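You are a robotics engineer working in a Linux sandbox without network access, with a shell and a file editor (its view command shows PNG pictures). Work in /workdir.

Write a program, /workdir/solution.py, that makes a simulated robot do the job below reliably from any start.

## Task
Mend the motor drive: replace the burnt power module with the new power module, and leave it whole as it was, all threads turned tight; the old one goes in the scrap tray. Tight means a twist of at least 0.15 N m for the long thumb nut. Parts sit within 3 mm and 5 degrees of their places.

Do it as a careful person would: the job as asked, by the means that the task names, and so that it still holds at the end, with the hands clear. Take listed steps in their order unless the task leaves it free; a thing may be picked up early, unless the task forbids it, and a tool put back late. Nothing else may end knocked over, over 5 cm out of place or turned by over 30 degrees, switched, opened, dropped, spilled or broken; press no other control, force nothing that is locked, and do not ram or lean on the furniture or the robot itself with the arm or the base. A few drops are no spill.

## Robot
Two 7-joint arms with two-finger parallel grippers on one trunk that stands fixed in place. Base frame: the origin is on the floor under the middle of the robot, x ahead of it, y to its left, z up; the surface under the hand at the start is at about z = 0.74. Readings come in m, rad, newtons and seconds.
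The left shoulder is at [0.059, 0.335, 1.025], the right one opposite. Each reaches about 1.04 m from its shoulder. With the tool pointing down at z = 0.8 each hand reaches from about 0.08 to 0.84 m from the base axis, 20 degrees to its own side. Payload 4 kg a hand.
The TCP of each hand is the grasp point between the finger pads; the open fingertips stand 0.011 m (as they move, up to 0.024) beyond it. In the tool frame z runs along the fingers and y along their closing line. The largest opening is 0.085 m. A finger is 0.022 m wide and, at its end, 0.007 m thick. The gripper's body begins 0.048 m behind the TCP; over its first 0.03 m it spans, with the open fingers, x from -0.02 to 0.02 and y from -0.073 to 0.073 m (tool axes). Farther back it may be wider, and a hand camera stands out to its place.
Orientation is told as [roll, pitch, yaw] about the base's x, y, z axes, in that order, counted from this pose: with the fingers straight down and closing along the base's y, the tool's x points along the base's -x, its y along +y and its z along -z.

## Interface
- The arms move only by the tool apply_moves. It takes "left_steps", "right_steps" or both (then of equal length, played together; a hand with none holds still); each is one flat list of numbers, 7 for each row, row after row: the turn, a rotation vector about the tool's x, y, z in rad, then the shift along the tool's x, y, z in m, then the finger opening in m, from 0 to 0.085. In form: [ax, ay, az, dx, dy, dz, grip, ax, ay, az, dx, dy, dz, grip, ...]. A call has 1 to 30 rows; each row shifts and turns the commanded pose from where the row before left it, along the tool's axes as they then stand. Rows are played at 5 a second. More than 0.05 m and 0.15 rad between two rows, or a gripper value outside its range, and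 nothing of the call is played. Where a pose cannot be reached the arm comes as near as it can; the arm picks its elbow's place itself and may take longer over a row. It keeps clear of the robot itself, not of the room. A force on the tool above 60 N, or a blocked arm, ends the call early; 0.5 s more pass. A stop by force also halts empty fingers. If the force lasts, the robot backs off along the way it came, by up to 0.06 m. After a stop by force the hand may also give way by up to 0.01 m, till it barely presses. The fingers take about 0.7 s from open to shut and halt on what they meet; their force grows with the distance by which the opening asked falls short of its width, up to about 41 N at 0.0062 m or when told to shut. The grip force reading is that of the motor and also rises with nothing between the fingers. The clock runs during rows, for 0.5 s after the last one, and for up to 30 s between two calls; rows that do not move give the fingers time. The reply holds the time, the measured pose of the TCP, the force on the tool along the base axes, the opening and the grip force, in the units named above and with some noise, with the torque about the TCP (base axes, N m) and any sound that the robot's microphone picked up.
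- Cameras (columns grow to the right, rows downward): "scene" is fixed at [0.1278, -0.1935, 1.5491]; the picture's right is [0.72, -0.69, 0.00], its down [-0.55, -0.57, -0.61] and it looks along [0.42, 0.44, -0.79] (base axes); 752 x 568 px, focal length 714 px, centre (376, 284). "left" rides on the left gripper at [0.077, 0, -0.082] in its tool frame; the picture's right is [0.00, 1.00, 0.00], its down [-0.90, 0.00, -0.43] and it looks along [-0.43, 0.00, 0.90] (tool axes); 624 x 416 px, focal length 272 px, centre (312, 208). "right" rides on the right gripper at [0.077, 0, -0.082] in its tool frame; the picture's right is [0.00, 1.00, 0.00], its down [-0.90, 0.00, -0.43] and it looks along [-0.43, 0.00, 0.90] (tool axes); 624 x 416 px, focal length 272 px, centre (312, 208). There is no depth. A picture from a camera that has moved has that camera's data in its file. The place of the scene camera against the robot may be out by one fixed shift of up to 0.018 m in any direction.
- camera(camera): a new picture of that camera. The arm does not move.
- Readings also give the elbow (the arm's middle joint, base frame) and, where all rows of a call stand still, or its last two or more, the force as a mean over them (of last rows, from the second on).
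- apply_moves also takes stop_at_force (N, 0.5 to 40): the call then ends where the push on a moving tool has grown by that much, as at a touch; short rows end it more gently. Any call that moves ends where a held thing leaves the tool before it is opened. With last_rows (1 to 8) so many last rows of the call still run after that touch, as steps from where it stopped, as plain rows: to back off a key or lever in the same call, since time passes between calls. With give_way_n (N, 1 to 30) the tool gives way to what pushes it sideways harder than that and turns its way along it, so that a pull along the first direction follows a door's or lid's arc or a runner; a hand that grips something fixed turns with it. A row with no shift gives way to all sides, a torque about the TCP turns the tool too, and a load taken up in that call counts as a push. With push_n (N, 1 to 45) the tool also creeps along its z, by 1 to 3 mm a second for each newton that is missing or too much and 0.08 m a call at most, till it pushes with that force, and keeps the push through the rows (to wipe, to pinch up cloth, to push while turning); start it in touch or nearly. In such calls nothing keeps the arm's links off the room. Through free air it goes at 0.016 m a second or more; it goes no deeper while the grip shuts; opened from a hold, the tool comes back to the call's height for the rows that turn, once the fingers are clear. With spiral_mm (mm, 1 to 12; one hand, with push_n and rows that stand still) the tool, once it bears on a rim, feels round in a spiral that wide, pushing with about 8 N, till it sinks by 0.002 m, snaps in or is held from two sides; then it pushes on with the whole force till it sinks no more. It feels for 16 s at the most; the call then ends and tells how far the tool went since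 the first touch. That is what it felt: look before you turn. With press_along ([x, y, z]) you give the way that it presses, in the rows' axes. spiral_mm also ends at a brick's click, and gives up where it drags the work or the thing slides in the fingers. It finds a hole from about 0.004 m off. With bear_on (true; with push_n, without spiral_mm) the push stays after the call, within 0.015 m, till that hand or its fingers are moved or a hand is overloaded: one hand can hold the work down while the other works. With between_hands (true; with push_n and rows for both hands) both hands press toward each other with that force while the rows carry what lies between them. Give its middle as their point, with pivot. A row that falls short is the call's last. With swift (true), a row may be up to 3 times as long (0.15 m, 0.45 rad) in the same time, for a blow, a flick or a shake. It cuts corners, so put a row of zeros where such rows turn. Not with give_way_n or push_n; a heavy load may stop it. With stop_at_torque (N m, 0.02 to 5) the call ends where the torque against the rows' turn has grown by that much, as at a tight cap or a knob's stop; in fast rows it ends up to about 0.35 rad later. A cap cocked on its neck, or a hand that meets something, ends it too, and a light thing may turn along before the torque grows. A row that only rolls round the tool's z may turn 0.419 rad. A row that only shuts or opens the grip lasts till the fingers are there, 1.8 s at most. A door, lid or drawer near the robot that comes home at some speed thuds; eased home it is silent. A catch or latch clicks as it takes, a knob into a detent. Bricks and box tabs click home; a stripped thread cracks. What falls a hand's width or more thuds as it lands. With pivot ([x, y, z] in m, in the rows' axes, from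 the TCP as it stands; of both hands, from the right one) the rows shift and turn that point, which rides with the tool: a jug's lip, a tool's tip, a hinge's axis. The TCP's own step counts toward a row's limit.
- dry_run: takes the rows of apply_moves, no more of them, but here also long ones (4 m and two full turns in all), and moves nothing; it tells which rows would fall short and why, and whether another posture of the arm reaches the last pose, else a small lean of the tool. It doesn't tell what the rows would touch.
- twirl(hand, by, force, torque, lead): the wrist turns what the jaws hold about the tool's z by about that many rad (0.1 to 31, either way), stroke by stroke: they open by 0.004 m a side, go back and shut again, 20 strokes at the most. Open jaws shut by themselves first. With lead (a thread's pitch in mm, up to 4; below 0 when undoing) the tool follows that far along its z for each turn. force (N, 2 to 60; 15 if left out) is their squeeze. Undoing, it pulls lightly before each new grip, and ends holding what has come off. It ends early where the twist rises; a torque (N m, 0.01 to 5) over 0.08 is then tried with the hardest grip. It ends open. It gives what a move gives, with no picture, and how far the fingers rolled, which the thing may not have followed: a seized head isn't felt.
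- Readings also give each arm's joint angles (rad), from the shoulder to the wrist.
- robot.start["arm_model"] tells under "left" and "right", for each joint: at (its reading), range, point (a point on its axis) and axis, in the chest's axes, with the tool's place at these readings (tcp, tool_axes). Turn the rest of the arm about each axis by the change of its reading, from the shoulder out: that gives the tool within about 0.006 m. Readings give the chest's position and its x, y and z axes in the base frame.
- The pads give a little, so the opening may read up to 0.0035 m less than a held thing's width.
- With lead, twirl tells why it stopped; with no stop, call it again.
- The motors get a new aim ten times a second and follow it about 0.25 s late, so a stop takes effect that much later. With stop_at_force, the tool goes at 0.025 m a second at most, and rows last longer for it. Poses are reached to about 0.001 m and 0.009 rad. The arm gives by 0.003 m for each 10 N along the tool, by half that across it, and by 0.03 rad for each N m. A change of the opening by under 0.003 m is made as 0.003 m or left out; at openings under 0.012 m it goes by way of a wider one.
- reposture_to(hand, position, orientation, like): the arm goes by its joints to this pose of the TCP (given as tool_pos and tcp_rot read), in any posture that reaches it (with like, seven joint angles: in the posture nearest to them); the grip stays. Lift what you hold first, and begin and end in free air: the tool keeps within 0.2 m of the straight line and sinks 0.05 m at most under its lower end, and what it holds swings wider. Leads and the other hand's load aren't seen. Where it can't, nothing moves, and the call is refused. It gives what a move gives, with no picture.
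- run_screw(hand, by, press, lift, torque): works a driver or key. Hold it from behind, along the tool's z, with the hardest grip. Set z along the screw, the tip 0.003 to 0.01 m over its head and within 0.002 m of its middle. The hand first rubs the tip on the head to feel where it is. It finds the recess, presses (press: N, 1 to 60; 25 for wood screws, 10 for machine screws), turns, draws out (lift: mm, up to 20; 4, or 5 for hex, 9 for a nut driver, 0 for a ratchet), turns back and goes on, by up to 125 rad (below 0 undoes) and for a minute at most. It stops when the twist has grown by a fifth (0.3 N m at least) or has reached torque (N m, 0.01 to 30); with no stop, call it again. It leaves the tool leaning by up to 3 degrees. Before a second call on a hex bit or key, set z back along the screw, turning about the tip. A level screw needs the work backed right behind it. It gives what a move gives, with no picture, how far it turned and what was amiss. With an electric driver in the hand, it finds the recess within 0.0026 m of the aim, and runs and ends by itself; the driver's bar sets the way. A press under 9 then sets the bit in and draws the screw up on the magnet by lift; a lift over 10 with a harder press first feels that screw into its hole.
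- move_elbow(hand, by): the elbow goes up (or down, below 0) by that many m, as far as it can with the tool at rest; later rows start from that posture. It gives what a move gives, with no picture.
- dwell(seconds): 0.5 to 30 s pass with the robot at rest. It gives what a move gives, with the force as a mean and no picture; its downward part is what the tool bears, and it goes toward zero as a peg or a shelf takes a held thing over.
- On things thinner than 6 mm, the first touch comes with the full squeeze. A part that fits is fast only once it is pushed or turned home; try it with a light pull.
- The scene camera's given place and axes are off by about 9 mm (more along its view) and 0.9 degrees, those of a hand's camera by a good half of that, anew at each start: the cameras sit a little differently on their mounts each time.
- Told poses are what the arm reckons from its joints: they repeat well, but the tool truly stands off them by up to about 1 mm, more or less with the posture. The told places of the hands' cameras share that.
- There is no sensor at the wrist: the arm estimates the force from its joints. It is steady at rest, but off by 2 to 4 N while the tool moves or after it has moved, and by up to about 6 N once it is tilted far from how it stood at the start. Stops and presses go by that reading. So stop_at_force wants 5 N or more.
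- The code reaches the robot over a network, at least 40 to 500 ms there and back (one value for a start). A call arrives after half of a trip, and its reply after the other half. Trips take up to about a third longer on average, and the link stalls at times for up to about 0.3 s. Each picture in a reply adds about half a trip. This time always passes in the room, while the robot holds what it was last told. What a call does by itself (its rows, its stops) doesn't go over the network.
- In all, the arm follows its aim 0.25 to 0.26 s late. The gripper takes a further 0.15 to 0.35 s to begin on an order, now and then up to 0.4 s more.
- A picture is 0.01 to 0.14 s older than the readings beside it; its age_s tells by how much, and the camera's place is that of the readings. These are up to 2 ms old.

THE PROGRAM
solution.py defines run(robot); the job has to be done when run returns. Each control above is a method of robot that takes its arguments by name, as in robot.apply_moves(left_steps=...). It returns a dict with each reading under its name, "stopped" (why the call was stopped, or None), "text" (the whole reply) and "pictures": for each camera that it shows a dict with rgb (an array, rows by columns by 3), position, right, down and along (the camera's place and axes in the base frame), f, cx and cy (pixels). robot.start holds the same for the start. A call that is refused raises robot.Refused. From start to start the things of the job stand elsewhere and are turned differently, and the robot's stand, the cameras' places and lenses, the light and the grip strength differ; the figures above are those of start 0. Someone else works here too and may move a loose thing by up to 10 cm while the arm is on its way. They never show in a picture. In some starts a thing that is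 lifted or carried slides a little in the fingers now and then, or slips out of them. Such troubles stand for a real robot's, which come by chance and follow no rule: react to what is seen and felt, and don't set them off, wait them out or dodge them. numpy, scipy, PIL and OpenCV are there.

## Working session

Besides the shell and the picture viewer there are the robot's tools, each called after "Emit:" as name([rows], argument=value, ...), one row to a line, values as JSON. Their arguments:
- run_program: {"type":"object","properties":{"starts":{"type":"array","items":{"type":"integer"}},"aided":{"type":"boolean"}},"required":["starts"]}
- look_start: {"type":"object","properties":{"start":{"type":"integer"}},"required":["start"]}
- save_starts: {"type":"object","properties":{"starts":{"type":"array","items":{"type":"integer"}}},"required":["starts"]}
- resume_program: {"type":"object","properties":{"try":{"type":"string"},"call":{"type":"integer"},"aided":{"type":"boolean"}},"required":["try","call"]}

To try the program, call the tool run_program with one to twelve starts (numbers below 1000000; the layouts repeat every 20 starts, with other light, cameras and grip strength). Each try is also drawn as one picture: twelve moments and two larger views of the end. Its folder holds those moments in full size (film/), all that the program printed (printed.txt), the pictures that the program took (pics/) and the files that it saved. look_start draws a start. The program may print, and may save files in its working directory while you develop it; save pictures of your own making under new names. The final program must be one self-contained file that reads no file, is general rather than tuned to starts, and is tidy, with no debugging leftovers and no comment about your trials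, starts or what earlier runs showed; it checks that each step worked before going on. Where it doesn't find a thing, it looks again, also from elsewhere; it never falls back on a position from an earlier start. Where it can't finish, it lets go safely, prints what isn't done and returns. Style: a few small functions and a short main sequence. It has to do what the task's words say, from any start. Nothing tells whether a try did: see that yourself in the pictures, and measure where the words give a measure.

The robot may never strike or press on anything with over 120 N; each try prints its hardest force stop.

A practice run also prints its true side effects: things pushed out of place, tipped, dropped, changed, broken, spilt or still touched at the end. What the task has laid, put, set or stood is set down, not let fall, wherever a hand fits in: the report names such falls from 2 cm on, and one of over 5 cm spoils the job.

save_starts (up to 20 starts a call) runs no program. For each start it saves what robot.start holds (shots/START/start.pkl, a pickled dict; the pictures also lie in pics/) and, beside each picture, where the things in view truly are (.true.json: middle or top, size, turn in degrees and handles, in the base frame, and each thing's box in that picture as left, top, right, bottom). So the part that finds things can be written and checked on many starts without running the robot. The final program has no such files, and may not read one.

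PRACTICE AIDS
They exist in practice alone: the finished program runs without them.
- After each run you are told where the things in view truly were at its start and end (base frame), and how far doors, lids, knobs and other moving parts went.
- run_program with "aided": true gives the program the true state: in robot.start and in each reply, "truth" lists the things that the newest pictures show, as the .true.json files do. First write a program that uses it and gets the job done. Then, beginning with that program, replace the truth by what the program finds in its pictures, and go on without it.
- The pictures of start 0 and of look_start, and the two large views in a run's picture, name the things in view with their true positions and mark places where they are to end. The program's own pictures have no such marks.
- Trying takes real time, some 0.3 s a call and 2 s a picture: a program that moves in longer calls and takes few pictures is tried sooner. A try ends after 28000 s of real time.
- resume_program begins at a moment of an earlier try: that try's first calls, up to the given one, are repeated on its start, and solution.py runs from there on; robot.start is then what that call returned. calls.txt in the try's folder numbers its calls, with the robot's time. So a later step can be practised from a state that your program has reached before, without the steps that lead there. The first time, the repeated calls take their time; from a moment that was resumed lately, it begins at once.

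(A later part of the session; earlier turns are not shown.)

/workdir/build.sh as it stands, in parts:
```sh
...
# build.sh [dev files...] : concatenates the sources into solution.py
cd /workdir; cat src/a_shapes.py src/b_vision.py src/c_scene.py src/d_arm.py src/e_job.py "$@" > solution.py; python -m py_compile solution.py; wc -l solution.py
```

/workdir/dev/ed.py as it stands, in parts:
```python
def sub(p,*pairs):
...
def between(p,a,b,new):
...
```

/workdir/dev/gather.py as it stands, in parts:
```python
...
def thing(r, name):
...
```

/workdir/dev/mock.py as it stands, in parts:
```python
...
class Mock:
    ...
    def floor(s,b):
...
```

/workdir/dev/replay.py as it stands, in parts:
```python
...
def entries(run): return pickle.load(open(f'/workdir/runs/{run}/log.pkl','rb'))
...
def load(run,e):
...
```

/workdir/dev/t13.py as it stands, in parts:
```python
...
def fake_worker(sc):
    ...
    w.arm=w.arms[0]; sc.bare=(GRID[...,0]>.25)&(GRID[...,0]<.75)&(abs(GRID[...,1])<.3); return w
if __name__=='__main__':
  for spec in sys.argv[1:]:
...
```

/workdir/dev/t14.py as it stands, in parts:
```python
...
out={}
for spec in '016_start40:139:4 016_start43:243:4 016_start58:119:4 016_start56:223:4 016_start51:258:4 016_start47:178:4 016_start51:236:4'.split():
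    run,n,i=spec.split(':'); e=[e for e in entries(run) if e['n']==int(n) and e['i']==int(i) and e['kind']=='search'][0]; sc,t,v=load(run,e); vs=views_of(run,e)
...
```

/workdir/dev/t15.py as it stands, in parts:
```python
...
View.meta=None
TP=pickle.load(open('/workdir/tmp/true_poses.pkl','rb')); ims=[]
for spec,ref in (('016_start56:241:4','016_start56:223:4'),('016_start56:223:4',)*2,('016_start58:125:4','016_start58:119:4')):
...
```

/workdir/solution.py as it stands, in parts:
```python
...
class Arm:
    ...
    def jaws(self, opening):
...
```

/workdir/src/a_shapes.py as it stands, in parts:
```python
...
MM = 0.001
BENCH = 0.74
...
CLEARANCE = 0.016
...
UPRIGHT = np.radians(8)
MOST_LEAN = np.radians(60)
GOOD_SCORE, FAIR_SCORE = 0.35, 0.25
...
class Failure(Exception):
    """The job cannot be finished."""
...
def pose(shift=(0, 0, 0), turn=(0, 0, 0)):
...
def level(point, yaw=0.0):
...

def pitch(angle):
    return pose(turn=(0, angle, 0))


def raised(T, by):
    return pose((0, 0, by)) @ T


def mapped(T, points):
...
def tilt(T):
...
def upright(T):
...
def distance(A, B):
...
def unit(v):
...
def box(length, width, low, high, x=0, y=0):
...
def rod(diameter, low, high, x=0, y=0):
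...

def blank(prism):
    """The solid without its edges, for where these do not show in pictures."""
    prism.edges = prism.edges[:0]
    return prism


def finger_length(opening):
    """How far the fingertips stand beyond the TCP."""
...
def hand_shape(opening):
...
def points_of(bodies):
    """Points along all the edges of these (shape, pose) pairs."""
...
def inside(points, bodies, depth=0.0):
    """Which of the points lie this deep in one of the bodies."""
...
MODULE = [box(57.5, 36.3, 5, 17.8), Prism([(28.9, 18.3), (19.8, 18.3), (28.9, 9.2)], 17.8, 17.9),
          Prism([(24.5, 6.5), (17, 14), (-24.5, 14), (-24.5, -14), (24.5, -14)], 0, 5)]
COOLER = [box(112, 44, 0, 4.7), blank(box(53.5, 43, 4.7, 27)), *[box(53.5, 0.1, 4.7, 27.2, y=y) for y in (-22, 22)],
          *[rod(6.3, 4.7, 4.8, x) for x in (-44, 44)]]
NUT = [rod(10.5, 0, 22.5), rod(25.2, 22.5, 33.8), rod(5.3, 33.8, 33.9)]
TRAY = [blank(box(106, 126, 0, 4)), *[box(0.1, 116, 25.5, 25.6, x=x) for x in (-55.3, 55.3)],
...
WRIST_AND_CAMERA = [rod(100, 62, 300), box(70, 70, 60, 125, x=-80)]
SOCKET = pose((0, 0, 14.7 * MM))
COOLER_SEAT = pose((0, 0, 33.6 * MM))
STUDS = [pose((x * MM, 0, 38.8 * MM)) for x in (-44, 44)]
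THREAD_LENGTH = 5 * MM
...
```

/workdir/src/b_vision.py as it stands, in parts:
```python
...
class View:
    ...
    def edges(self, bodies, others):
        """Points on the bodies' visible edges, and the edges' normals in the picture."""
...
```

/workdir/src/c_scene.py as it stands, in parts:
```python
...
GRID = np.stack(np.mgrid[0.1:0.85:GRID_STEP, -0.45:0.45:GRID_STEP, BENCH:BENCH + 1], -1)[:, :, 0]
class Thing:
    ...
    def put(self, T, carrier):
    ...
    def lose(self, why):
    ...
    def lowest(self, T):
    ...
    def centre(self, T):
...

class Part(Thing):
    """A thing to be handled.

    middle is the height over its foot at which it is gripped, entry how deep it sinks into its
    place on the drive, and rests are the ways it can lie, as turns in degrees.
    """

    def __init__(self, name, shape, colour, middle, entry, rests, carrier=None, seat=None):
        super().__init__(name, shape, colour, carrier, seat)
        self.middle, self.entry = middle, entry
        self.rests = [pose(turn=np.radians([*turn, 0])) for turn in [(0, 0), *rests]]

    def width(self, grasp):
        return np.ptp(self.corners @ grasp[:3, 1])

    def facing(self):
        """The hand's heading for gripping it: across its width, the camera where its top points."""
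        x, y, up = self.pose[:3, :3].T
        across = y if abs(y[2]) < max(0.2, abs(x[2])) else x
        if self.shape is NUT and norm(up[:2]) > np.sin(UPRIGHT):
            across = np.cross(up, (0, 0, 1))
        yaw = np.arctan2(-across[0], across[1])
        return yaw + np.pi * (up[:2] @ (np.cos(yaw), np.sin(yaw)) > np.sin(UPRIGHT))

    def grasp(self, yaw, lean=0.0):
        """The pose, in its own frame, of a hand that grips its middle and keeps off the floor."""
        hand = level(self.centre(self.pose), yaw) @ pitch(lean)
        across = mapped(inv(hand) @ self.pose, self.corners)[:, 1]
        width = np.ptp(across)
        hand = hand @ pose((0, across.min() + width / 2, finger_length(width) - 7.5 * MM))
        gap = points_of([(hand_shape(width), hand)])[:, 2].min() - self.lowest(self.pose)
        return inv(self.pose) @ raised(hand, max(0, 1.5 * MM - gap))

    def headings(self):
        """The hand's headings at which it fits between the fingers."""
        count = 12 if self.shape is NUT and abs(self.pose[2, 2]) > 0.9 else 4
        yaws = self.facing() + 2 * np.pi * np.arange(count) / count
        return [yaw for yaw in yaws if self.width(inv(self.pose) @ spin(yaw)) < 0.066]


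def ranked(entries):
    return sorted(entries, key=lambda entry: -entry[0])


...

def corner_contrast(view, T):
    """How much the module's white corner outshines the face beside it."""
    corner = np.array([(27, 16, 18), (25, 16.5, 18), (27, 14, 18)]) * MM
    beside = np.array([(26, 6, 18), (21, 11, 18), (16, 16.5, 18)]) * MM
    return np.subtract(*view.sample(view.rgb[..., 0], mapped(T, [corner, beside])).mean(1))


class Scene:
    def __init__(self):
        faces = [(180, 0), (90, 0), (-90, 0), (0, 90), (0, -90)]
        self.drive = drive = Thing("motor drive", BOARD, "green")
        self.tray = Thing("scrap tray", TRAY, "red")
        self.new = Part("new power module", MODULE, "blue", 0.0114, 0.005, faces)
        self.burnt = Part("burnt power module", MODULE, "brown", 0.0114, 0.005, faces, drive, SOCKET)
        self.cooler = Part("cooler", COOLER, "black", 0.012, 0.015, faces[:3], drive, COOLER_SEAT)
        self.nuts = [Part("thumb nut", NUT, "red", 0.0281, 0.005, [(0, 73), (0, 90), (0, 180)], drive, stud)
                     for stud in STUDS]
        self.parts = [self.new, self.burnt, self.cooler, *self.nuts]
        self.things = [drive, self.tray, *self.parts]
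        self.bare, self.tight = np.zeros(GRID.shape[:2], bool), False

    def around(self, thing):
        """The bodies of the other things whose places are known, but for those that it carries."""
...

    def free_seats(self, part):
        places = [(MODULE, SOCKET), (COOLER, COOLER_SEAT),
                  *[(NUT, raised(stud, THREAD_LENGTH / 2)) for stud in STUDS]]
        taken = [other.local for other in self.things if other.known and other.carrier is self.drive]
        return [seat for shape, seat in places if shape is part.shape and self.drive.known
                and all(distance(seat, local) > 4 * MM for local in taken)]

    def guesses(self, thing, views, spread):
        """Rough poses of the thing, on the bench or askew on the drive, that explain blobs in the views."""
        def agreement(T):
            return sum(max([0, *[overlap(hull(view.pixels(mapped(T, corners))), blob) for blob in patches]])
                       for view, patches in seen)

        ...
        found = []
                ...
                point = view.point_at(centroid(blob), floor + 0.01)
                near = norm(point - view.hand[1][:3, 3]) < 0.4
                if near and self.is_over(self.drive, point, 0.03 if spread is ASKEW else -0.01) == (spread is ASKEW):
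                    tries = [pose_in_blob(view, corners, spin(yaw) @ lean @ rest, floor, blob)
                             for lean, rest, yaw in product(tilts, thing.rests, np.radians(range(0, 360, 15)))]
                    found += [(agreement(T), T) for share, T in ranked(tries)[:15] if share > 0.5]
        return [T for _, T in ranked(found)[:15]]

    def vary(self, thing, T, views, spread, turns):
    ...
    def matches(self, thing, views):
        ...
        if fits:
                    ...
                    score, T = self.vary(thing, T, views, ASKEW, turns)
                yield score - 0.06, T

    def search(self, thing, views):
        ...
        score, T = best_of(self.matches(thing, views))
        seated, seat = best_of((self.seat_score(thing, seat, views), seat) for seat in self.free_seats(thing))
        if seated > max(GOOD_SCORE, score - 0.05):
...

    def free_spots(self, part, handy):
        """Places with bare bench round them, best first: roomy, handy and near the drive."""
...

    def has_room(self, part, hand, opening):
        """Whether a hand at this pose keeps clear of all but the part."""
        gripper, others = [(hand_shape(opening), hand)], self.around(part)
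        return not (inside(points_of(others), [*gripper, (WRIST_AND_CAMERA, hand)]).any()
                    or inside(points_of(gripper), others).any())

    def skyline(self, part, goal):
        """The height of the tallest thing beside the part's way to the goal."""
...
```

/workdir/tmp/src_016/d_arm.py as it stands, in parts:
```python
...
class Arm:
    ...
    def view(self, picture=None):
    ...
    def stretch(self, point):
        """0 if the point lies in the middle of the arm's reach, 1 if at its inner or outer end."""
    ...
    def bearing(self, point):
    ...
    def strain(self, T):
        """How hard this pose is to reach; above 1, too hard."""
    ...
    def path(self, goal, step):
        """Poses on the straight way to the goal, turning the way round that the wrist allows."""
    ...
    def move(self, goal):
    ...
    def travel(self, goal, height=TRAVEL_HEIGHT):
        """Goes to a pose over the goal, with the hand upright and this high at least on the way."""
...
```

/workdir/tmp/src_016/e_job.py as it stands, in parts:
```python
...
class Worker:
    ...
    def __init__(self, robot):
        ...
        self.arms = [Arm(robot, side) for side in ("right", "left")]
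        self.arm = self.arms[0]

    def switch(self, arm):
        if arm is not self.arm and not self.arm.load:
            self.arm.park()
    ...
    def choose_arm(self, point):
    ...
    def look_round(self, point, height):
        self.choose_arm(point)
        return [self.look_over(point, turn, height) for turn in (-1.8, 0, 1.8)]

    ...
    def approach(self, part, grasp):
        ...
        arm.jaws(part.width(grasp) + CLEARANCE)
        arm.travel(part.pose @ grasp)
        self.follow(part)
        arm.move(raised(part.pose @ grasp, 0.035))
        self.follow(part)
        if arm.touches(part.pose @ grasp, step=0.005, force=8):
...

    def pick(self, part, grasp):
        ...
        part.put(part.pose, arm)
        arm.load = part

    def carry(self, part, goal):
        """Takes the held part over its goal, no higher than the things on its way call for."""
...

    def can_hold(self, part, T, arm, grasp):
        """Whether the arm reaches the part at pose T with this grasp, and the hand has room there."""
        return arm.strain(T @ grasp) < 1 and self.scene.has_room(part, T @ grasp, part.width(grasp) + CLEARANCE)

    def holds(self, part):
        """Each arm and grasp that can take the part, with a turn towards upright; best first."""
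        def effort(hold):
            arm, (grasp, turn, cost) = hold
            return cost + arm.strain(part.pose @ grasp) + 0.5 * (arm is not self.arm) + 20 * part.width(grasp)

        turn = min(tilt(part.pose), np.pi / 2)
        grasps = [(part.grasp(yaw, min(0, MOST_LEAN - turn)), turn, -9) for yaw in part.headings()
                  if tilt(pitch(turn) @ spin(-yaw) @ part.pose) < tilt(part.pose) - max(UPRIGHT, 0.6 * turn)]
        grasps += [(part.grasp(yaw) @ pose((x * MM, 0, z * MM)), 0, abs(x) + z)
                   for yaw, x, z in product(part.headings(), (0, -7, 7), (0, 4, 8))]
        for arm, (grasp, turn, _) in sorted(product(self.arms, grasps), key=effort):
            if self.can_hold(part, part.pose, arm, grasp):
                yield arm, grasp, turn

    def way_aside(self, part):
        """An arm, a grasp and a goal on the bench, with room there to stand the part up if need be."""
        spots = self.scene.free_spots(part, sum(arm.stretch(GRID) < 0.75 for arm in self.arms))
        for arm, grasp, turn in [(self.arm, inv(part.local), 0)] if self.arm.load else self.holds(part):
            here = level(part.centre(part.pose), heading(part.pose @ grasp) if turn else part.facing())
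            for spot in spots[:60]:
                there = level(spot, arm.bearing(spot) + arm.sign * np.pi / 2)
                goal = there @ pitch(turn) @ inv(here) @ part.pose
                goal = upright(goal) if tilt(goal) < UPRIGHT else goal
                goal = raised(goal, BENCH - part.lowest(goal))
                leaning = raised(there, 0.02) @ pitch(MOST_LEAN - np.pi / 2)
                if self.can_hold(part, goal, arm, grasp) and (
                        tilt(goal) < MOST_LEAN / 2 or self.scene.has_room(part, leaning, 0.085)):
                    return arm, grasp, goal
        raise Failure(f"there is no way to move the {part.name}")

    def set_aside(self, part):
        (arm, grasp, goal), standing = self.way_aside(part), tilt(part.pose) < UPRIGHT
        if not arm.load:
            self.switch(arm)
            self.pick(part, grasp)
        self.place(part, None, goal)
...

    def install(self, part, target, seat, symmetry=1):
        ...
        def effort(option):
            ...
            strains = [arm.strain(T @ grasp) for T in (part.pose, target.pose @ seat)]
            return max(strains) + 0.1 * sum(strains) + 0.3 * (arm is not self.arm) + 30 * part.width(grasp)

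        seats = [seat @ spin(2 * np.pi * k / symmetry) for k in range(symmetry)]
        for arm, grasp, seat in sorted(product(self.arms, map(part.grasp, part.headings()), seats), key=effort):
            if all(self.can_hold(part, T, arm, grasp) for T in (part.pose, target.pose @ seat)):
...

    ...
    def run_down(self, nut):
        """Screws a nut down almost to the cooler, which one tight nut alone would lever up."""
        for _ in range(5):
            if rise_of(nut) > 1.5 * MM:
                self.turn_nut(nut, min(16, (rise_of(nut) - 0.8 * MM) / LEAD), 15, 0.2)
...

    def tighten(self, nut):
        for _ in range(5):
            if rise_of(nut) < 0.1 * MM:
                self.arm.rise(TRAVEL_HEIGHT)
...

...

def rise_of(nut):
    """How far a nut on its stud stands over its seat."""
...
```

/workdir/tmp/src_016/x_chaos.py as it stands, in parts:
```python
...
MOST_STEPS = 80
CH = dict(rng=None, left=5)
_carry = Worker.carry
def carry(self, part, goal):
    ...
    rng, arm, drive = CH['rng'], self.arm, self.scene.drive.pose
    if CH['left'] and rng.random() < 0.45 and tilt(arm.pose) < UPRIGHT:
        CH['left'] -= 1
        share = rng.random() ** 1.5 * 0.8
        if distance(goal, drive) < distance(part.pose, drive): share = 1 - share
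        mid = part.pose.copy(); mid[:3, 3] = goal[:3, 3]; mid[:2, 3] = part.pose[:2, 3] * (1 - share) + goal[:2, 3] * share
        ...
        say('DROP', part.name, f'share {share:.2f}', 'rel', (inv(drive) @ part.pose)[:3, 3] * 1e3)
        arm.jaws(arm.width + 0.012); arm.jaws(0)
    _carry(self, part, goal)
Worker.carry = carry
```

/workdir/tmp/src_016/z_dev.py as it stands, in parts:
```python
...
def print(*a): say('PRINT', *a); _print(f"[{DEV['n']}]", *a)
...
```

```bash
cd /workdir; python - <<'E'
import sys; sys.path.insert(0,'dev')
from ed import *
sub('src/a_shapes.py',
('''def blank(prism):
    """The solid without its edges, for where these do not show in pictures."""
    prism.edges = prism.edges[:0]
    return prism
''','''def blank(prism, below=1000):
    """The solid without its edges below this height, for where these do not show in pictures."""
    prism.edges = prism.edges[prism.edges[:, 0, 2] > below * MM]
    return prism
'''),
('''COOLER = [box(112, 44, 0, 4.7), blank(box(53.5, 43, 4.7, 27)), *[box(53.5, 0.1, 4.7, 27.2, y=y) for y in (-22, 22)],
          *[rod(6.3, 4.7, 4.8, x) for x in (-44, 44)]]
''','''COOLER = [box(112, 44, 0, 4.7), *[rod(6.3, 4.7, 4.8, x) for x in (-44, 44)], blank(box(53.5, 43, 4.7, 27)),
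          *[blank(box(53.5, 0.1, 4.7, 27.2, y=y), below=5) for y in (-22, 22)]]
'''),
('''def pitch(angle):
    return pose(turn=(0, angle, 0))
''','''def pitch(angle):
    return pose(turn=(0, angle, 0))


def backed(hand, by):
    return hand @ pose((0, 0, by))
'''))
between('src/c_scene.py','class Part(Thing):','def ranked(','''class Part(Thing):
    """A thing to be handled.

    core is the solid that the fingers may grip and middle the height at which they do, entry is
    how deep it sinks into its place on the drive, and rests are its other ways to lie, in degrees.
    """

    def __init__(self, name, shape, colour, core, middle, entry, rests, carrier=None, seat=None):
        super().__init__(name, shape, colour, carrier, seat)
        self.core, self.middle, self.entry = core, middle, entry
        self.rests = [pose(turn=np.radians([*turn, 0])) for turn in [(0, 0), *rests]]

    def width(self, grasp):
        return np.ptp(self.core.corners @ grasp[:3, 1])

    def frames(self):
        """Frames in its middle, as upright as can be, with y along a line that the fingers may close on."""
        x, y, z = self.pose[:3, :3].T
        lines = [y, x, z]
        if self.shape is NUT:
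            flat = unit(np.cross(z, (0, 0, 1)) + 1e-6 * y)
            lines = [z, *Rotation.from_rotvec(np.outer(np.radians(range(0, 180, 30)), z)).apply(flat)]
        return [level(self.centre(self.pose), np.arctan2(-a, b)) @ pose(turn=(np.arcsin(c), 0, 0))
                for a, b, c in [*lines, *np.negative(lines)] if abs(c) < 0.6]

    def righting(self, frame):
        """The pitch of this frame that turns it towards upright, camera up; None if there is none."""
        forward, sideways, up = (inv(frame) @ self.pose)[:3, 2]
        if abs(sideways) < 0.5 and forward < np.sin(UPRIGHT):
            return np.arctan2(-forward, up) if up > 0 else np.pi / 2

    def grasp(self, frame, lean=0.0):
        """The pose, in its own frame, of a hand that grips its core, clear of its foot and of the floor."""
        hand = inv(self.pose) @ frame @ pitch(lean)
        across = mapped(inv(hand), self.core.corners)[:, 1]
        width = np.ptp(across)
        hand = hand @ pose((0, across.min() + width / 2, finger_length(width) - 7.5 * MM))
        fingers = points_of([(hand_shape(width + 4 * MM), hand)])
        lift = next((z for z in np.arange(12) * MM if not inside(fingers + (0, 0, z), [(self.shape, np.eye(4))]).any()), 0)
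        gap = mapped(self.pose, fingers + (0, 0, lift))[:, 2].min() - self.lowest(self.pose)
        return inv(self.pose) @ raised(self.pose @ raised(hand, lift), max(0, 1.5 * MM - gap))


''')
sub('src/c_scene.py',
('''        self.new = Part("new power module", MODULE, "blue", 0.0114, 0.005, faces)
        self.burnt = Part("burnt power module", MODULE, "brown", 0.0114, 0.005, faces, drive, SOCKET)
        self.cooler = Part("cooler", COOLER, "black", 0.012, 0.015, faces[:3], drive, COOLER_SEAT)
        self.nuts = [Part("thumb nut", NUT, "red", 0.0281, 0.005, [(0, 73), (0, 90), (0, 180)], drive, stud)
                     for stud in STUDS]
''','''        module = dict(core=box(57.5, 36.3, 0, 17.8), middle=0.0114, entry=0.005, rests=faces)
        cooler = dict(core=box(53.5, 44, 0, 27), middle=0.012, entry=0.015, rests=faces[:3])
        nut = dict(core=rod(25.2, 0, 33.8), middle=0.0281, entry=0.005, rests=[(0, 73), (0, 90), (0, 180)])
        self.new = Part("new power module", MODULE, "blue", **module)
        self.burnt = Part("burnt power module", MODULE, "brown", **module, carrier=drive, seat=SOCKET)
        self.cooler = Part("cooler", COOLER, "black", **cooler, carrier=drive, seat=COOLER_SEAT)
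        self.nuts = [Part("thumb nut", NUT, "red", **nut, carrier=drive, seat=stud) for stud in STUDS]
'''),
('''    def has_room(self, part, hand, opening):
        """Whether a hand at this pose keeps clear of all but the part."""
        gripper, others = [(hand_shape(opening), hand)], self.around(part)
''','''    def has_room(self, part, T, hand, opening):
        """Whether a hand at this pose keeps clear of the part at pose T and of all else."""
        gripper, others = [(hand_shape(opening), hand)], [(part.shape, T), *self.around(part)]
'''),
('''                near = norm(point - view.hand[1][:3, 3]) < 0.4
''','''                near = norm((point - view.hand[1][:3, 3])[:2]) < 0.25
'''),
('''                    found += [(agreement(T), T) for share, T in ranked(tries)[:15] if share > 0.5]
        return [T for _, T in ranked(found)[:15]]
''','''                    found += [(agreement(T), T) for share, T in ranked(tries)[:30] if share > 0.5]
        return distinct([T for _, T in ranked(found)], thing.corners)
'''),
('''def corner_contrast(''','''def distinct(poses, corners, most=14):
    """The first few of the poses that put the corners in different places."""
    kept = []
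    for T in poses:
        if len(kept) < most and all(cdist(mapped(T, corners), mapped(U, corners)).min(1).max() > 4 * MM for U in kept):
            kept.append(T)
    return kept


def corner_contrast('''))
between('src/c_scene.py','    def free_seats(','    def guesses(','''    def seats(self, part):
        places = [(MODULE, SOCKET), (COOLER, COOLER_SEAT),
                  *[(NUT, raised(stud, rise)) for stud in STUDS for rise in np.linspace(0, THREAD_LENGTH, 3)]]
        return [seat for shape, seat in places if shape is part.shape and self.drive.known]

''')
sub('src/c_scene.py',('self.free_seats(thing)','self.seats(thing)'),
('''                yield score - 0.06, T
''','''                yield min(score, max(score - 0.06, GOOD_SCORE + 0.01)), T
'''))
sub('src/e_job.py',
('''        self.arm = self.arms[0]

''','''        self.arm, self.tried = self.arms[0], []

'''),
('''        arm.move(raised(part.pose @ grasp, 0.035))
''','''        arm.move(backed(part.pose @ grasp, 0.035))
'''),
('''        arm.travel(part.pose @ grasp)
''','''        arm.travel(backed(part.pose @ grasp, 0.035))
'''),
('''        arm = self.arm
        if part.shape is NUT and part.carrier:
''','''        arm = self.arm
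        self.tried.append(part.pose @ grasp)
        if part.shape is NUT and part.carrier:
'''),
('''        arm.load = part

''','''        arm.load, self.tried = part, []

'''),
('''            self.choose_arm(point)
            hands =''','''            hands ='''),
('''one tight nut alone would lever up."""
''','''one tight nut alone would lever up."""
        self.choose_arm(nut.pose[:3, 3])
'''),
('''    def tighten(self, nut):
''','''    def tighten(self, nut):
        self.choose_arm(nut.pose[:3, 3])
'''),
('''map(part.grasp, part.headings())''','''map(part.grasp, part.frames())'''),
('''+ 30 * part.width(grasp)''','''+ 100 * part.width(grasp)'''))
between('src/e_job.py','    def can_hold(','    def set_aside(','''    def can_hold(self, part, T, arm, grasp):
        """Whether the arm reaches the part at pose T with this grasp, has room, and has not failed there twice."""
        hand = T @ grasp
        failures = sum(distance(hand, old) < 3 * MM and abs(hand[:3, 1] @ old[:3, 1]) > 0.98 for old in self.tried)
        return (failures < 2 and arm.strain(hand) < 1
                and self.scene.has_room(part, T, hand, part.width(grasp) + CLEARANCE))

    def holds(self, part):
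        """Each arm and grasp that can take the part, best first, with how it is to lie on the bench."""
        def effort(hold):
            arm, (grasp, _, cost) = hold
            return cost + arm.strain(part.pose @ grasp) + 0.5 * (arm is not self.arm) + 100 * part.width(grasp)

        grasps = []
        for frame in part.frames():
            turn, plain = part.righting(frame), part.grasp(frame)
            if turn is not None:
                grasp, attitude = part.grasp(frame, min(0, MOST_LEAN - turn)), pitch(turn) @ inv(frame) @ part.pose
                grasps += [(backed(grasp, z * MM), attitude, z + 3 * tilt(frame) - 20) for z in (0, 4)]
            grasps += [(plain @ pose((x * MM, 0, z * MM)), as_it_lies(part), abs(x) + z + 3 * tilt(frame))
                       for x, z in product((0, -7, 7), (0, 4, 8))]
        for arm, (grasp, attitude, _) in sorted(product(self.arms, grasps), key=effort):
            if self.can_hold(part, part.pose, arm, grasp):
                yield arm, grasp, attitude

    def way_aside(self, part):
        """An arm, a grasp and a goal on the bench, with room there to stand the part up if need be."""
        spots = self.scene.free_spots(part, sum(arm.stretch(GRID) < 0.75 for arm in self.arms))
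        holds = [(self.arm, inv(part.local), as_it_lies(part))] if self.arm.load else self.holds(part)
        for arm, grasp, attitude in holds:
            for spot in spots[:60]:
                there = level(spot, arm.bearing(spot) + arm.sign * np.pi / 2)
                goal = upright(there @ attitude) if tilt(attitude) < UPRIGHT else there @ attitude
                goal = raised(goal, BENCH - part.lowest(goal))
                leaning = raised(there, 0.06) @ pitch(MOST_LEAN - np.pi / 2)
                if self.can_hold(part, goal, arm, grasp) and (
                        tilt(goal) < MOST_LEAN / 2 or self.scene.has_room(part, goal, leaning, 0.085)):
                    return arm, grasp, goal
        raise Failure(f"there is no way to move the {part.name}")

''')
sub('src/e_job.py',('''def rise_of(nut):''','''def as_it_lies(part):
    """Its pose seen from the level frame from which it is best turned upright."""
    frame = min(part.frames(), key=lambda frame: (part.righting(frame) is None, tilt(frame) > UPRIGHT,
                                                  round(part.width(inv(part.pose) @ frame), 2)))
    return inv(upright(frame)) @ part.pose


def rise_of(nut):'''))
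E
./build.sh src/z_dev.py; cd dev; export OMP_NUM_THREADS=1; time python bench.py "name=='cooler' and t>0 and d<0.2"
```

```text
1246 solution.py
ok    016_40:139:4 cooler d0.02 h0.89 t29 z0.776 s0.53 28s err [ 1.  -0.1 -0.3] yaw 6.8(-42) tilt 28.0/29 
ok    016_43:243:4 cooler d0.02 h0.89 t45 z0.765 s0.56 31s err [0.5 0.2 0.2] yaw 0.3(0) tilt 46.4/45 
ok    016_51:258:4 cooler d0.0 h0.89 t18 z0.771 s0.57 32s err [-0.1 -0.3 -0.6] yaw -0.7(-79) tilt 18.2/18 
ok    016_56:223:4 cooler d0.07 h0.89 t45 z0.78 s0.44 34s err [-0.2  0.3 -0.3] yaw 165.1(-31) tilt 45.7/45 
WRONG 016_56:229:4 cooler d0.12 h1.0 t45 z0.78 s0.38 22s err [ 1.9 -5.8 -7.5] yaw -0.8(-31) tilt 163.0/45 
ok    016_56:235:4 cooler d0.16 h1.0 t45 z0.78 s0.52 26s err [ 1.4 -1.1 -1.5] yaw 164.6(-31) tilt 46.5/45 
ok    016_56:241:4 cooler d0.01 h0.89 t45 z0.78 s0.45 25s err [0.3 0.7 0.1] yaw 164.7(-31) tilt 47.0/45 
MISS  016_56:247:4 cooler d0.12 h1.0 t45 z0.78 s0.29 28s  
ok    016_56:253:4 cooler d0.16 h1.0 t45 z0.78 s0.48 24s err [ 2.   0.  -1.5] yaw 163.9(-31) tilt 47.5/45 
ok    016_56:259:4 cooler d0.01 h0.89 t45 z0.78 s0.46 35s err [0.5 0.6 0.3] yaw -15.1(-31) tilt 47.1/45 
ok    016_58:119:4 cooler d0.03 h0.89 t39 z0.765 s0.46 36s err [-0.9  0.5 -1.3] yaw -179.5(-160) tilt 40.7/39 
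MISS  016_58:125:4 cooler d0.17 h1.0 t39 z0.765 s0.20 26s  
WRONG 016_58:131:4 cooler d0.1 h1.0 t39 z0.765 s0.37 31s err [ 0.4 -3.   2.6] yaw -179.6(-160) tilt 12.8/39 
ok    016_58:137:4 cooler d0.01 h0.89 t39 z0.765 s0.47 35s err [-0.7  0.3 -0.8] yaw -179.4(-160) tilt 41.1/39 
real	3m49.181s
user	6m59.000s
sys	0m0.745s
```

```bash
cd /workdir/dev; export OMP_NUM_THREADS=1; cat > t16.py <<'E'
from t13 import *
import time
TP=pickle.load(open('/workdir/tmp/true_poses.pkl','rb'))
def plan(tag,sc,t):
    w=fake_worker(sc); w.tried=[]; t0=time.process_time()
    try: arm,grasp,goal=w.way_aside(t)
    except Failure as f: print(tag,f); return
    h0,h1=t.pose@grasp,goal@grasp; d=np.degrees
    tips=lambda h,T:mapped(inv(T),points_of([(hand_shape(t.width(grasp)),h)]))[:,2].min()*1e3
    print(f"{tag} {t.name[:6]} tilt {d(tilt(t.pose)):.0f}->{d(tilt(goal)):.0f} {arm.side} w{t.width(grasp)*1e3:.0f} pick roll {d(np.arcsin(h0[2,1])):.0f} pitch {d(-np.arcsin(h0[2,0])):.0f} | place roll {d(np.arcsin(h1[2,1])):.0f} pitch {d(-np.arcsin(h1[2,0])):.0f} | grasp {grasp[:3,3]*1e3} tips in part {tips(h0,t.pose):.1f} over bench {tips(h0,pose((0,0,BENCH))):.1f} {tips(h1,pose((0,0,BENCH))):.1f} {time.process_time()-t0:.1f}s")
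def scene(spec):
    run,n,i=spec.split(':'); e=[e for e in entries(run) if e['n']==int(n) and e['i']==int(i) and e['kind']=='search'][0]; return load(run,e)[:2]
if __name__=='__main__':
    for spec,T in TP.items():
        sc,t=scene(spec); t.put(T,None); plan(spec,sc,t)
    sc,t=scene('016_start47:178:4')
    for t in (sc.cooler,sc.burnt,sc.nuts[0]):
        old=t.pose,t.carrier
        for R in t.rests:
            T=level((.42,-.1,0),0.7)@R; t.put(raised(T,BENCH-t.lowest(T)),None); plan('rest',sc,t)
        t.put(*old)
    sc,t=scene('016_start44:249:5'); t.put(level((.44,.008,.755)),None); plan('44',sc,t)
    sc,t=scene('016_start47:41:2'); t.lost=False
    for t in (sc.nuts[0],sc.nuts[1],sc.cooler,sc.burnt): plan('std',sc,t); t.put(level((.3,.3,BENCH)),None)
E
python t16.py
```

```text
016_start40:139:4 cooler tilt 28->0 left w44 pick roll 23 pitch 0 | place roll 0 pitch 16 | grasp [-4.   0.  25.5] tips in part 0.6 over bench 14.4 0.6 0.4s
016_start43:243:4 cooler tilt 46->0 right w53 pick roll 0 pitch 0 | place roll 0 pitch 46 | grasp [ 0.  -8.9 27.5] tips in part 4.8 over bench 20.2 4.8 0.3s
016_start58:119:4 cooler tilt 40->0 right w54 pick roll -0 pitch -0 | place roll 0 pitch 40 | grasp [ 0.   7.9 27.4] tips in part 4.1 over bench 18.2 4.1 0.3s
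016_start56:223:4 cooler tilt 46->0 right w54 pick roll 17 pitch -0 | place roll 0 pitch 43 | grasp [ 0.  -8.4 28. ] tips in part 4.9 over bench 25.1 4.9 0.2s
016_start51:258:4 cooler tilt 18->0 left w44 pick roll 0 pitch -0 | place roll -0 pitch 18 | grasp [-4.4  0.  25.4] tips in part 0.3 over bench 19.8 0.3 0.2s
016_start47:178:4 cooler tilt 1->0 right w44 pick roll -1 pitch 0 | place roll -0 pitch 0 | grasp [ 0.   0.  26.1] tips in part 3.5 over bench 3.0 3.5 0.2s
016_start51:236:4 cooler tilt 0->0 right w44 pick roll -0 pitch 0 | place roll 0 pitch 0 | grasp [ 0.1 -0.  26.1] tips in part 3.4 over bench 2.2 3.4 0.2s
rest cooler tilt 0->0 right w44 pick roll 0 pitch -0 | place roll 0 pitch -0 | grasp [-0.  -0.  26.1] tips in part 3.5 over bench 3.5 3.5 0.2s
rest cooler tilt 180->90 left w44 pick roll -0 pitch -30 | place roll 0 pitch 60 | grasp [-7.   0.  -0.2] tips in part -108.0 over bench 2.1 41.8 0.3s
rest cooler tilt 90->0 right w53 pick roll 0 pitch -30 | place roll 0 pitch 60 | grasp [ 0.  10.6 25.1] tips in part 4.8 over bench 8.9 4.8 0.2s
rest cooler tilt 90->90 right w27 pick roll -0 pitch -0 | place roll -0 pitch -0 | grasp [ -0.  -16.2  13.5] tips in part -61.5 over bench 13.5 13.5 0.3s
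rest burnt  tilt 0->0 right w36 pick roll 0 pitch -0 | place roll 0 pitch -0 | grasp [-0.  -0.  26.6] tips in part 2.9 over bench 2.9 2.9 0.2s
rest burnt  tilt 180->90 left w36 pick roll -0 pitch -30 | place roll 0 pitch 60 | grasp [-7.6  0.  -9.4] tips in part -117.2 over bench 1.0 14.7 0.2s
rest burnt  tilt 90->90 left w18 pick roll 0 pitch -0 | place roll 0 pitch -0 | grasp [ 0.  16.7  8.9] tips in part -66.1 over bench 9.7 9.7 0.3s
rest burnt  tilt 90->90 right w18 pick roll -0 pitch -0 | place roll -0 pitch -0 | grasp [ -0.  -16.7   8.9] tips in part -66.1 over bench 9.8 9.8 0.2s
rest burnt  tilt 90->0 right w36 pick roll 0 pitch -30 | place roll -0 pitch 60 | grasp [-13.2   0.   19. ] tips in part -2.8 over bench 15.8 -2.8 0.2s
rest burnt  tilt 90->0 left w36 pick roll 0 pitch -30 | place roll -0 pitch 60 | grasp [13.2  0.  19. ] tips in part -2.8 over bench 15.6 -2.8 0.2s
rest thumb  tilt 0->0 right w25 pick roll 0 pitch -0 | place roll 0 pitch -0 | grasp [-0.  -0.  44.4] tips in part 19.6 over bench 19.6 19.6 1.1s
rest thumb  tilt 73->0 right w25 pick roll -0 pitch -13 | place roll -0 pitch 60 | grasp [-14.1  -0.   36.3] tips in part 13.9 over bench 2.8 13.9 0.6s
rest thumb  tilt 90->90 right w25 pick roll 0 pitch -0 | place roll 0 pitch -0 | grasp [-16.3  -0.   28.1] tips in part 3.1 over bench 4.1 4.1 1.0s
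rest thumb  tilt 180->90 right w25 pick roll -0 pitch -30 | place roll 0 pitch 60 | grasp [-4.1 -7.1  5.5] tips in part -102.3 over bench 1.2 -1.6 1.2s
44 thumb  tilt 0->0 right w25 pick roll 0 pitch -0 | place roll 0 pitch -0 | grasp [ 0.   0.  48.4] tips in part 23.6 over bench 38.6 23.6 1.9s
std thumb  tilt 0->0 right w25 pick roll 0 pitch -0 | place roll 0 pitch -0 | grasp [ 0.   0.  44.4] tips in part 19.6 over bench 58.4 19.6 1.4s
std thumb  tilt 0->0 right w25 pick roll 0 pitch -0 | place roll 0 pitch -0 | grasp [ 0.  -0.  44.4] tips in part 19.6 over bench 58.4 19.6 1.3s
std cooler tilt 0->0 right w44 pick roll 0 pitch -0 | place roll 0 pitch -0 | grasp [ 0.   0.  26.1] tips in part 3.5 over bench 37.1 3.5 0.5s
std burnt  tilt 0->0 right w36 pick roll 0 pitch -0 | place roll 0 pitch -0 | grasp [ 0.   0.  26.6] tips in part 2.9 over bench 17.6 2.9 0.5s
```

```bash
cd /workdir; python - <<'E'
import sys; sys.path.insert(0,'dev')
from ed import *
sub('src/c_scene.py',
('yield min(score, max(score - 0.06, GOOD_SCORE + 0.01)), T','yield 0.9 * score, T'),
('''        fingers = points_of([(hand_shape(width + 4 * MM), hand)])
        lift = next((z for z in np.arange(12) * MM if not inside(fingers + (0, 0, z), [(self.shape, np.eye(4))]).any()), 0)
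''','''        fingers, body = points_of([(hand_shape(width + 6 * MM), hand)]), [(self.shape, np.eye(4))]
        lift = next((z for z in np.arange(14) * MM if not inside(fingers + (0, 0, z), body, -MM).any()), 0)
'''),
('''def corner_contrast(''','''def has_room(hand, opening, bodies):
    """Whether a hand at this pose keeps clear of the bodies."""
    gripper = [(hand_shape(opening), hand)]
    return not (inside(points_of(bodies), [*gripper, (WRIST_AND_CAMERA, hand)]).any()
                or inside(points_of(gripper), bodies).any())


def corner_contrast('''))
between('src/c_scene.py','    def has_room(self','    def skyline(','')
sub('src/e_job.py',
('''                and self.scene.has_room(part, T, hand, part.width(grasp) + CLEARANCE))''',
'''                and has_room(hand, part.width(grasp) + CLEARANCE, [(part.shape, T), *self.scene.around(part)]))'''),
('raised(there, 0.06) @','raised(there, 0.02) @'),
('self.scene.has_room(part, goal, leaning, 0.085)','has_room(leaning, 0.085, self.scene.around(part))'))
E
./build.sh src/z_dev.py; cd dev; export OMP_NUM_THREADS=1; python t16.py | cut -c1-200 | grep -v "^rest burnt"; cd ..; (M=mockA python dev/mock.py 3 > tmp/mockA.out 2>&1 &) ; M=mockB python dev/mock.py 11 > tmp/mockB.out 2>&1; sleep 20; tail -3 tmp/mockA.out tmp/mockB.out; grep -E "STEP|PRINT" runs/mockA/dev.txt runs/mockB/dev.txt | cut -c1-120
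```

```text
1247 solution.py
016_start40:139:4 cooler tilt 28->0 left w44 pick roll 23 pitch 0 | place roll 0 pitch 16 | grasp [-4.   0.  25.5] tips in part 0.6 over bench 14.4 0.6 0.4s
016_start43:243:4 cooler tilt 46->0 right w53 pick roll 0 pitch 0 | place roll 0 pitch 46 | grasp [ 0.  -8.9 27.5] tips in part 4.8 over bench 20.2 4.8 0.3s
016_start58:119:4 cooler tilt 40->0 right w54 pick roll -0 pitch -0 | place roll 0 pitch 40 | grasp [ 0.   7.9 28.4] tips in part 5.1 over bench 19.0 5.1 0.3s
016_start56:223:4 cooler tilt 46->0 right w54 pick roll 17 pitch -0 | place roll 0 pitch 43 | grasp [ 0.  -8.4 28. ] tips in part 4.9 over bench 25.1 4.9 0.3s
016_start51:258:4 cooler tilt 18->0 left w44 pick roll 0 pitch -0 | place roll -0 pitch 18 | grasp [-4.4  0.  25.4] tips in part 0.3 over bench 19.8 0.3 0.4s
016_start47:178:4 cooler tilt 1->0 right w44 pick roll -1 pitch 0 | place roll -0 pitch 0 | grasp [ 0.   0.  26.1] tips in part 3.5 over bench 3.0 3.5 0.5s
016_start51:236:4 cooler tilt 0->0 right w44 pick roll -0 pitch 0 | place roll 0 pitch 0 | grasp [ 0.1 -0.  26.1] tips in part 3.4 over bench 2.2 3.4 0.6s
rest cooler tilt 0->0 right w44 pick roll 0 pitch -0 | place roll 0 pitch -0 | grasp [-0.  -0.  26.1] tips in part 3.5 over bench 3.5 3.5 0.5s
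rest cooler tilt 180->90 left w44 pick roll -0 pitch -30 | place roll 0 pitch 60 | grasp [-7.   0.  -0.2] tips in part -108.0 over bench 2.1 41.8 0.5s
rest cooler tilt 90->0 right w53 pick roll 0 pitch -30 | place roll 0 pitch 60 | grasp [ 0.  10.6 26.1] tips in part 5.8 over bench 8.9 5.8 0.3s
rest cooler tilt 90->90 right w27 pick roll -0 pitch -0 | place roll -0 pitch -0 | grasp [ -0.  -16.2  13.5] tips in part -61.5 over bench 13.5 13.5 0.5s
rest thumb  tilt 0->0 right w25 pick roll 0 pitch -0 | place roll 0 pitch -0 | grasp [-0.  -0.  44.4] tips in part 19.6 over bench 19.6 19.6 1.3s
rest thumb  tilt 73->0 right w25 pick roll -0 pitch -13 | place roll -0 pitch 60 | grasp [-14.1  -0.   36.3] tips in part 13.9 over bench 2.8 13.9 0.7s
rest thumb  tilt 90->90 right w25 pick roll 0 pitch -0 | place roll 0 pitch -0 | grasp [-16.3  -0.   28.1] tips in part 3.1 over bench 4.1 4.1 1.1s
rest thumb  tilt 180->90 right w25 pick roll -0 pitch -30 | place roll 0 pitch 60 | grasp [-4.1 -7.1  5.6] tips in part -102.1 over bench 1.1 -1.6 1.3s
44 thumb  tilt 0->0 right w25 pick roll 0 pitch -0 | place roll 0 pitch -0 | grasp [ 0.   0.  48.4] tips in part 23.6 over bench 38.6 23.6 2.0s
std thumb  tilt 0->0 right w25 pick roll 0 pitch -0 | place roll 0 pitch -0 | grasp [ 0.   0.  44.4] tips in part 19.6 over bench 58.4 19.6 1.4s
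std thumb  tilt 0->0 right w25 pick roll 0 pitch -0 | place roll 0 pitch -0 | grasp [ 0.  -0.  44.4] tips in part 19.6 over bench 58.4 19.6 1.2s
std cooler tilt 0->0 right w44 pick roll 0 pitch -0 | place roll 0 pitch -0 | grasp [ 0.   0.  26.1] tips in part 3.5 over bench 37.1 3.5 0.5s
std burnt  tilt 0->0 right w36 pick roll 0 pitch -0 | place roll 0 pitch -0 | grasp [ 0.   0.  26.6] tips in part 2.9 over bench 17.6 2.9 0.5s
runs/mockA/dev.txt:[  2    0.0] STEP recover []
runs/mockA/dev.txt:[ 40   50.6] STEP set_aside ['thumb nut']
runs/mockA/dev.txt:[ 66  242.8] STEP set_aside ['thumb nut']
runs/mockA/dev.txt:[ 93  435.0] STEP set_aside ['cooler']
runs/mockA/dev.txt:[114  447.4] STEP install ['burnt power module', 'scrap tray']
runs/mockA/dev.txt:[135  460.0] STEP install ['new power module', 'motor drive']
runs/mockA/dev.txt:[156  470.8] STEP install ['cooler', 'motor drive']
runs/mockA/dev.txt:[177  484.2] STEP install ['thumb nut', 'motor drive']
runs/mockA/dev.txt:[198  494.0] STEP run_down ['thumb nut']
runs/mockA/dev.txt:[213  618.8] STEP install ['thumb nut', 'motor drive']
runs/mockA/dev.txt:[234  629.2] STEP run_down ['thumb nut']
runs/mockA/dev.txt:[249  754.0] STEP tighten ['thumb nut']
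runs/mockA/dev.txt:[275  825.0] STEP tighten ['thumb nut']
runs/mockA/dev.txt:[301  894.4] STEP tighten ['thumb nut']
runs/mockB/dev.txt:[  2    0.0] STEP recover []
runs/mockB/dev.txt:[ 41   46.4] STEP set_aside ['thumb nut']
runs/mockB/dev.txt:[ 67  237.0] STEP set_aside ['thumb nut']
runs/mockB/dev.txt:[ 94  427.6] STEP set_aside ['cooler']
runs/mockB/dev.txt:[115  438.8] STEP install ['burnt power module', 'scrap tray']
runs/mockB/dev.txt:[137  451.8] STEP install ['new power module', 'motor drive']
runs/mockB/dev.txt:[159  465.0] STEP install ['cooler', 'motor drive']
runs/mockB/dev.txt:[180  476.8] STEP install ['thumb nut', 'motor drive']
runs/mockB/dev.txt:[201  488.2] STEP run_down ['thumb nut']
runs/mockB/dev.txt:[216  613.8] STEP install ['thumb nut', 'motor drive']
runs/mockB/dev.txt:[237  626.2] STEP run_down ['thumb nut']
runs/mockB/dev.txt:[252  751.0] STEP tighten ['thumb nut']
runs/mockB/dev.txt:[278  821.6] STEP tighten ['thumb nut']
runs/mockB/dev.txt:[304  890.4] STEP tighten ['thumb nut']tail: option used in invalid context -- 3
```

```bash
cd /workdir; python - <<'E'
import sys; sys.path.insert(0,'dev')
from ed import *
sub('src/c_scene.py',
('''        lift = next((z for z in np.arange(14) * MM if not inside(fingers + (0, 0, z), body, -MM).any()), 0)
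''','''        lift = next((z * MM for z in range(16) if not inside(fingers + (0, 0, (z - 3) * MM), body).any()), 0)
'''))
sub('src/x_chaos.py',
("CH = dict(rng=None, left=5)","CH = dict(rng=None, cooler=3, power=2, thumb=1)"),
("    if CH['left'] and rng.random() < 0.45 and tilt(arm.pose) < UPRIGHT:\n        CH['left'] -= 1\n        share = rng.random() ** 1.5 * 0.8\n",
 "    kind = [k for k in CH if k in part.name][0]\n    near = min(distance(goal, drive), distance(part.pose, drive)) < 0.07\n    if CH[kind] and near and rng.random() < dict(cooler=0.75, power=0.5, thumb=0.25)[kind] and max(tilt(arm.pose), tilt(goal @ inv(part.local))) < UPRIGHT:\n        CH[kind] -= 1\n        share = rng.random() ** 1.2 * (0.5 if kind == 'cooler' else 0.35)\n"),
("        arm.jaws(arm.width + 0.012); arm.jaws(0)\n","        arm.load = None; arm.jaws(arm.width + 0.012); raise part.lose('was dropped on purpose')\n"))
E
./build.sh src/z_dev.py; cd dev; export OMP_NUM_THREADS=1; python t16.py | cut -c1-200 | grep "w5[34]"; cd ..; cp solution.py tmp/solution_bench.py;  cat src/x_chaos.py; cd dev; (python bench.py "name!='cooler' and not run.endswith('45')" > ../tmp/bench1.txt 2>&1 &); sleep 30; cd ..; ./build.sh src/z_dev.py src/x_chaos.py
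```

```text
1247 solution.py
016_start43:243:4 cooler tilt 46->0 right w53 pick roll 0 pitch 0 | place roll 0 pitch 46 | grasp [ 0.  -8.9 29.5] tips in part 6.8 over bench 21.6 6.8 0.3s
016_start58:119:4 cooler tilt 40->0 right w54 pick roll -0 pitch -0 | place roll 0 pitch 40 | grasp [ 0.   7.9 30.4] tips in part 7.1 over bench 20.5 7.1 0.3s
016_start56:223:4 cooler tilt 46->0 right w54 pick roll 17 pitch -0 | place roll 0 pitch 43 | grasp [ 0.  -8.4 30. ] tips in part 6.9 over bench 26.5 6.9 0.3s
rest cooler tilt 90->0 right w53 pick roll 0 pitch -30 | place roll 0 pitch 60 | grasp [ 0.  10.6 28.1] tips in part 7.8 over bench 8.9 7.8 0.4s

# ======== forced drops (dev) ========
MOST_STEPS = 80
CH = dict(rng=None, cooler=3, power=2, thumb=1)
_carry = Worker.carry
def carry(self, part, goal):
    if CH['rng'] is None: CH['rng'] = np.random.default_rng(int(self.arm.robot.start['pictures']['left']['rgb'].sum()) % 100000)
    rng, arm, drive = CH['rng'], self.arm, self.scene.drive.pose
    kind = [k for k in CH if k in part.name][0]
    near = min(distance(goal, drive), distance(part.pose, drive)) < 0.07
    if CH[kind] and near and rng.random() < dict(cooler=0.75, power=0.5, thumb=0.25)[kind] and max(tilt(arm.pose), tilt(goal @ inv(part.local))) < UPRIGHT:
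        CH[kind] -= 1
        share = rng.random() ** 1.2 * (0.5 if kind == 'cooler' else 0.35)
        if distance(goal, drive) < distance(part.pose, drive): share = 1 - share
        mid = part.pose.copy(); mid[:3, 3] = goal[:3, 3]; mid[:2, 3] = part.pose[:2, 3] * (1 - share) + goal[:2, 3] * share
        floor = max(self.scene.skyline(part, goal), part.lowest(goal) + part.entry)
        mid = raised(mid, floor - part.entry - part.lowest(mid))
        full = arm.path(goal @ inv(part.local), 0.002); hand = full[int(share * (len(full) - 1))]
        if tilt(hand) < UPRIGHT: mid[:3, :3] = (hand @ part.local)[:3, :3]
        _carry(self, part, mid)
        say('DROP', part.name, f'share {share:.2f}', 'rel', (inv(drive) @ part.pose)[:3, 3] * 1e3)
        arm.load = None; arm.jaws(arm.width + 0.012); raise part.lose('was dropped on purpose')
    _carry(self, part, goal)
Worker.carry = carry
1271 solution.py
```

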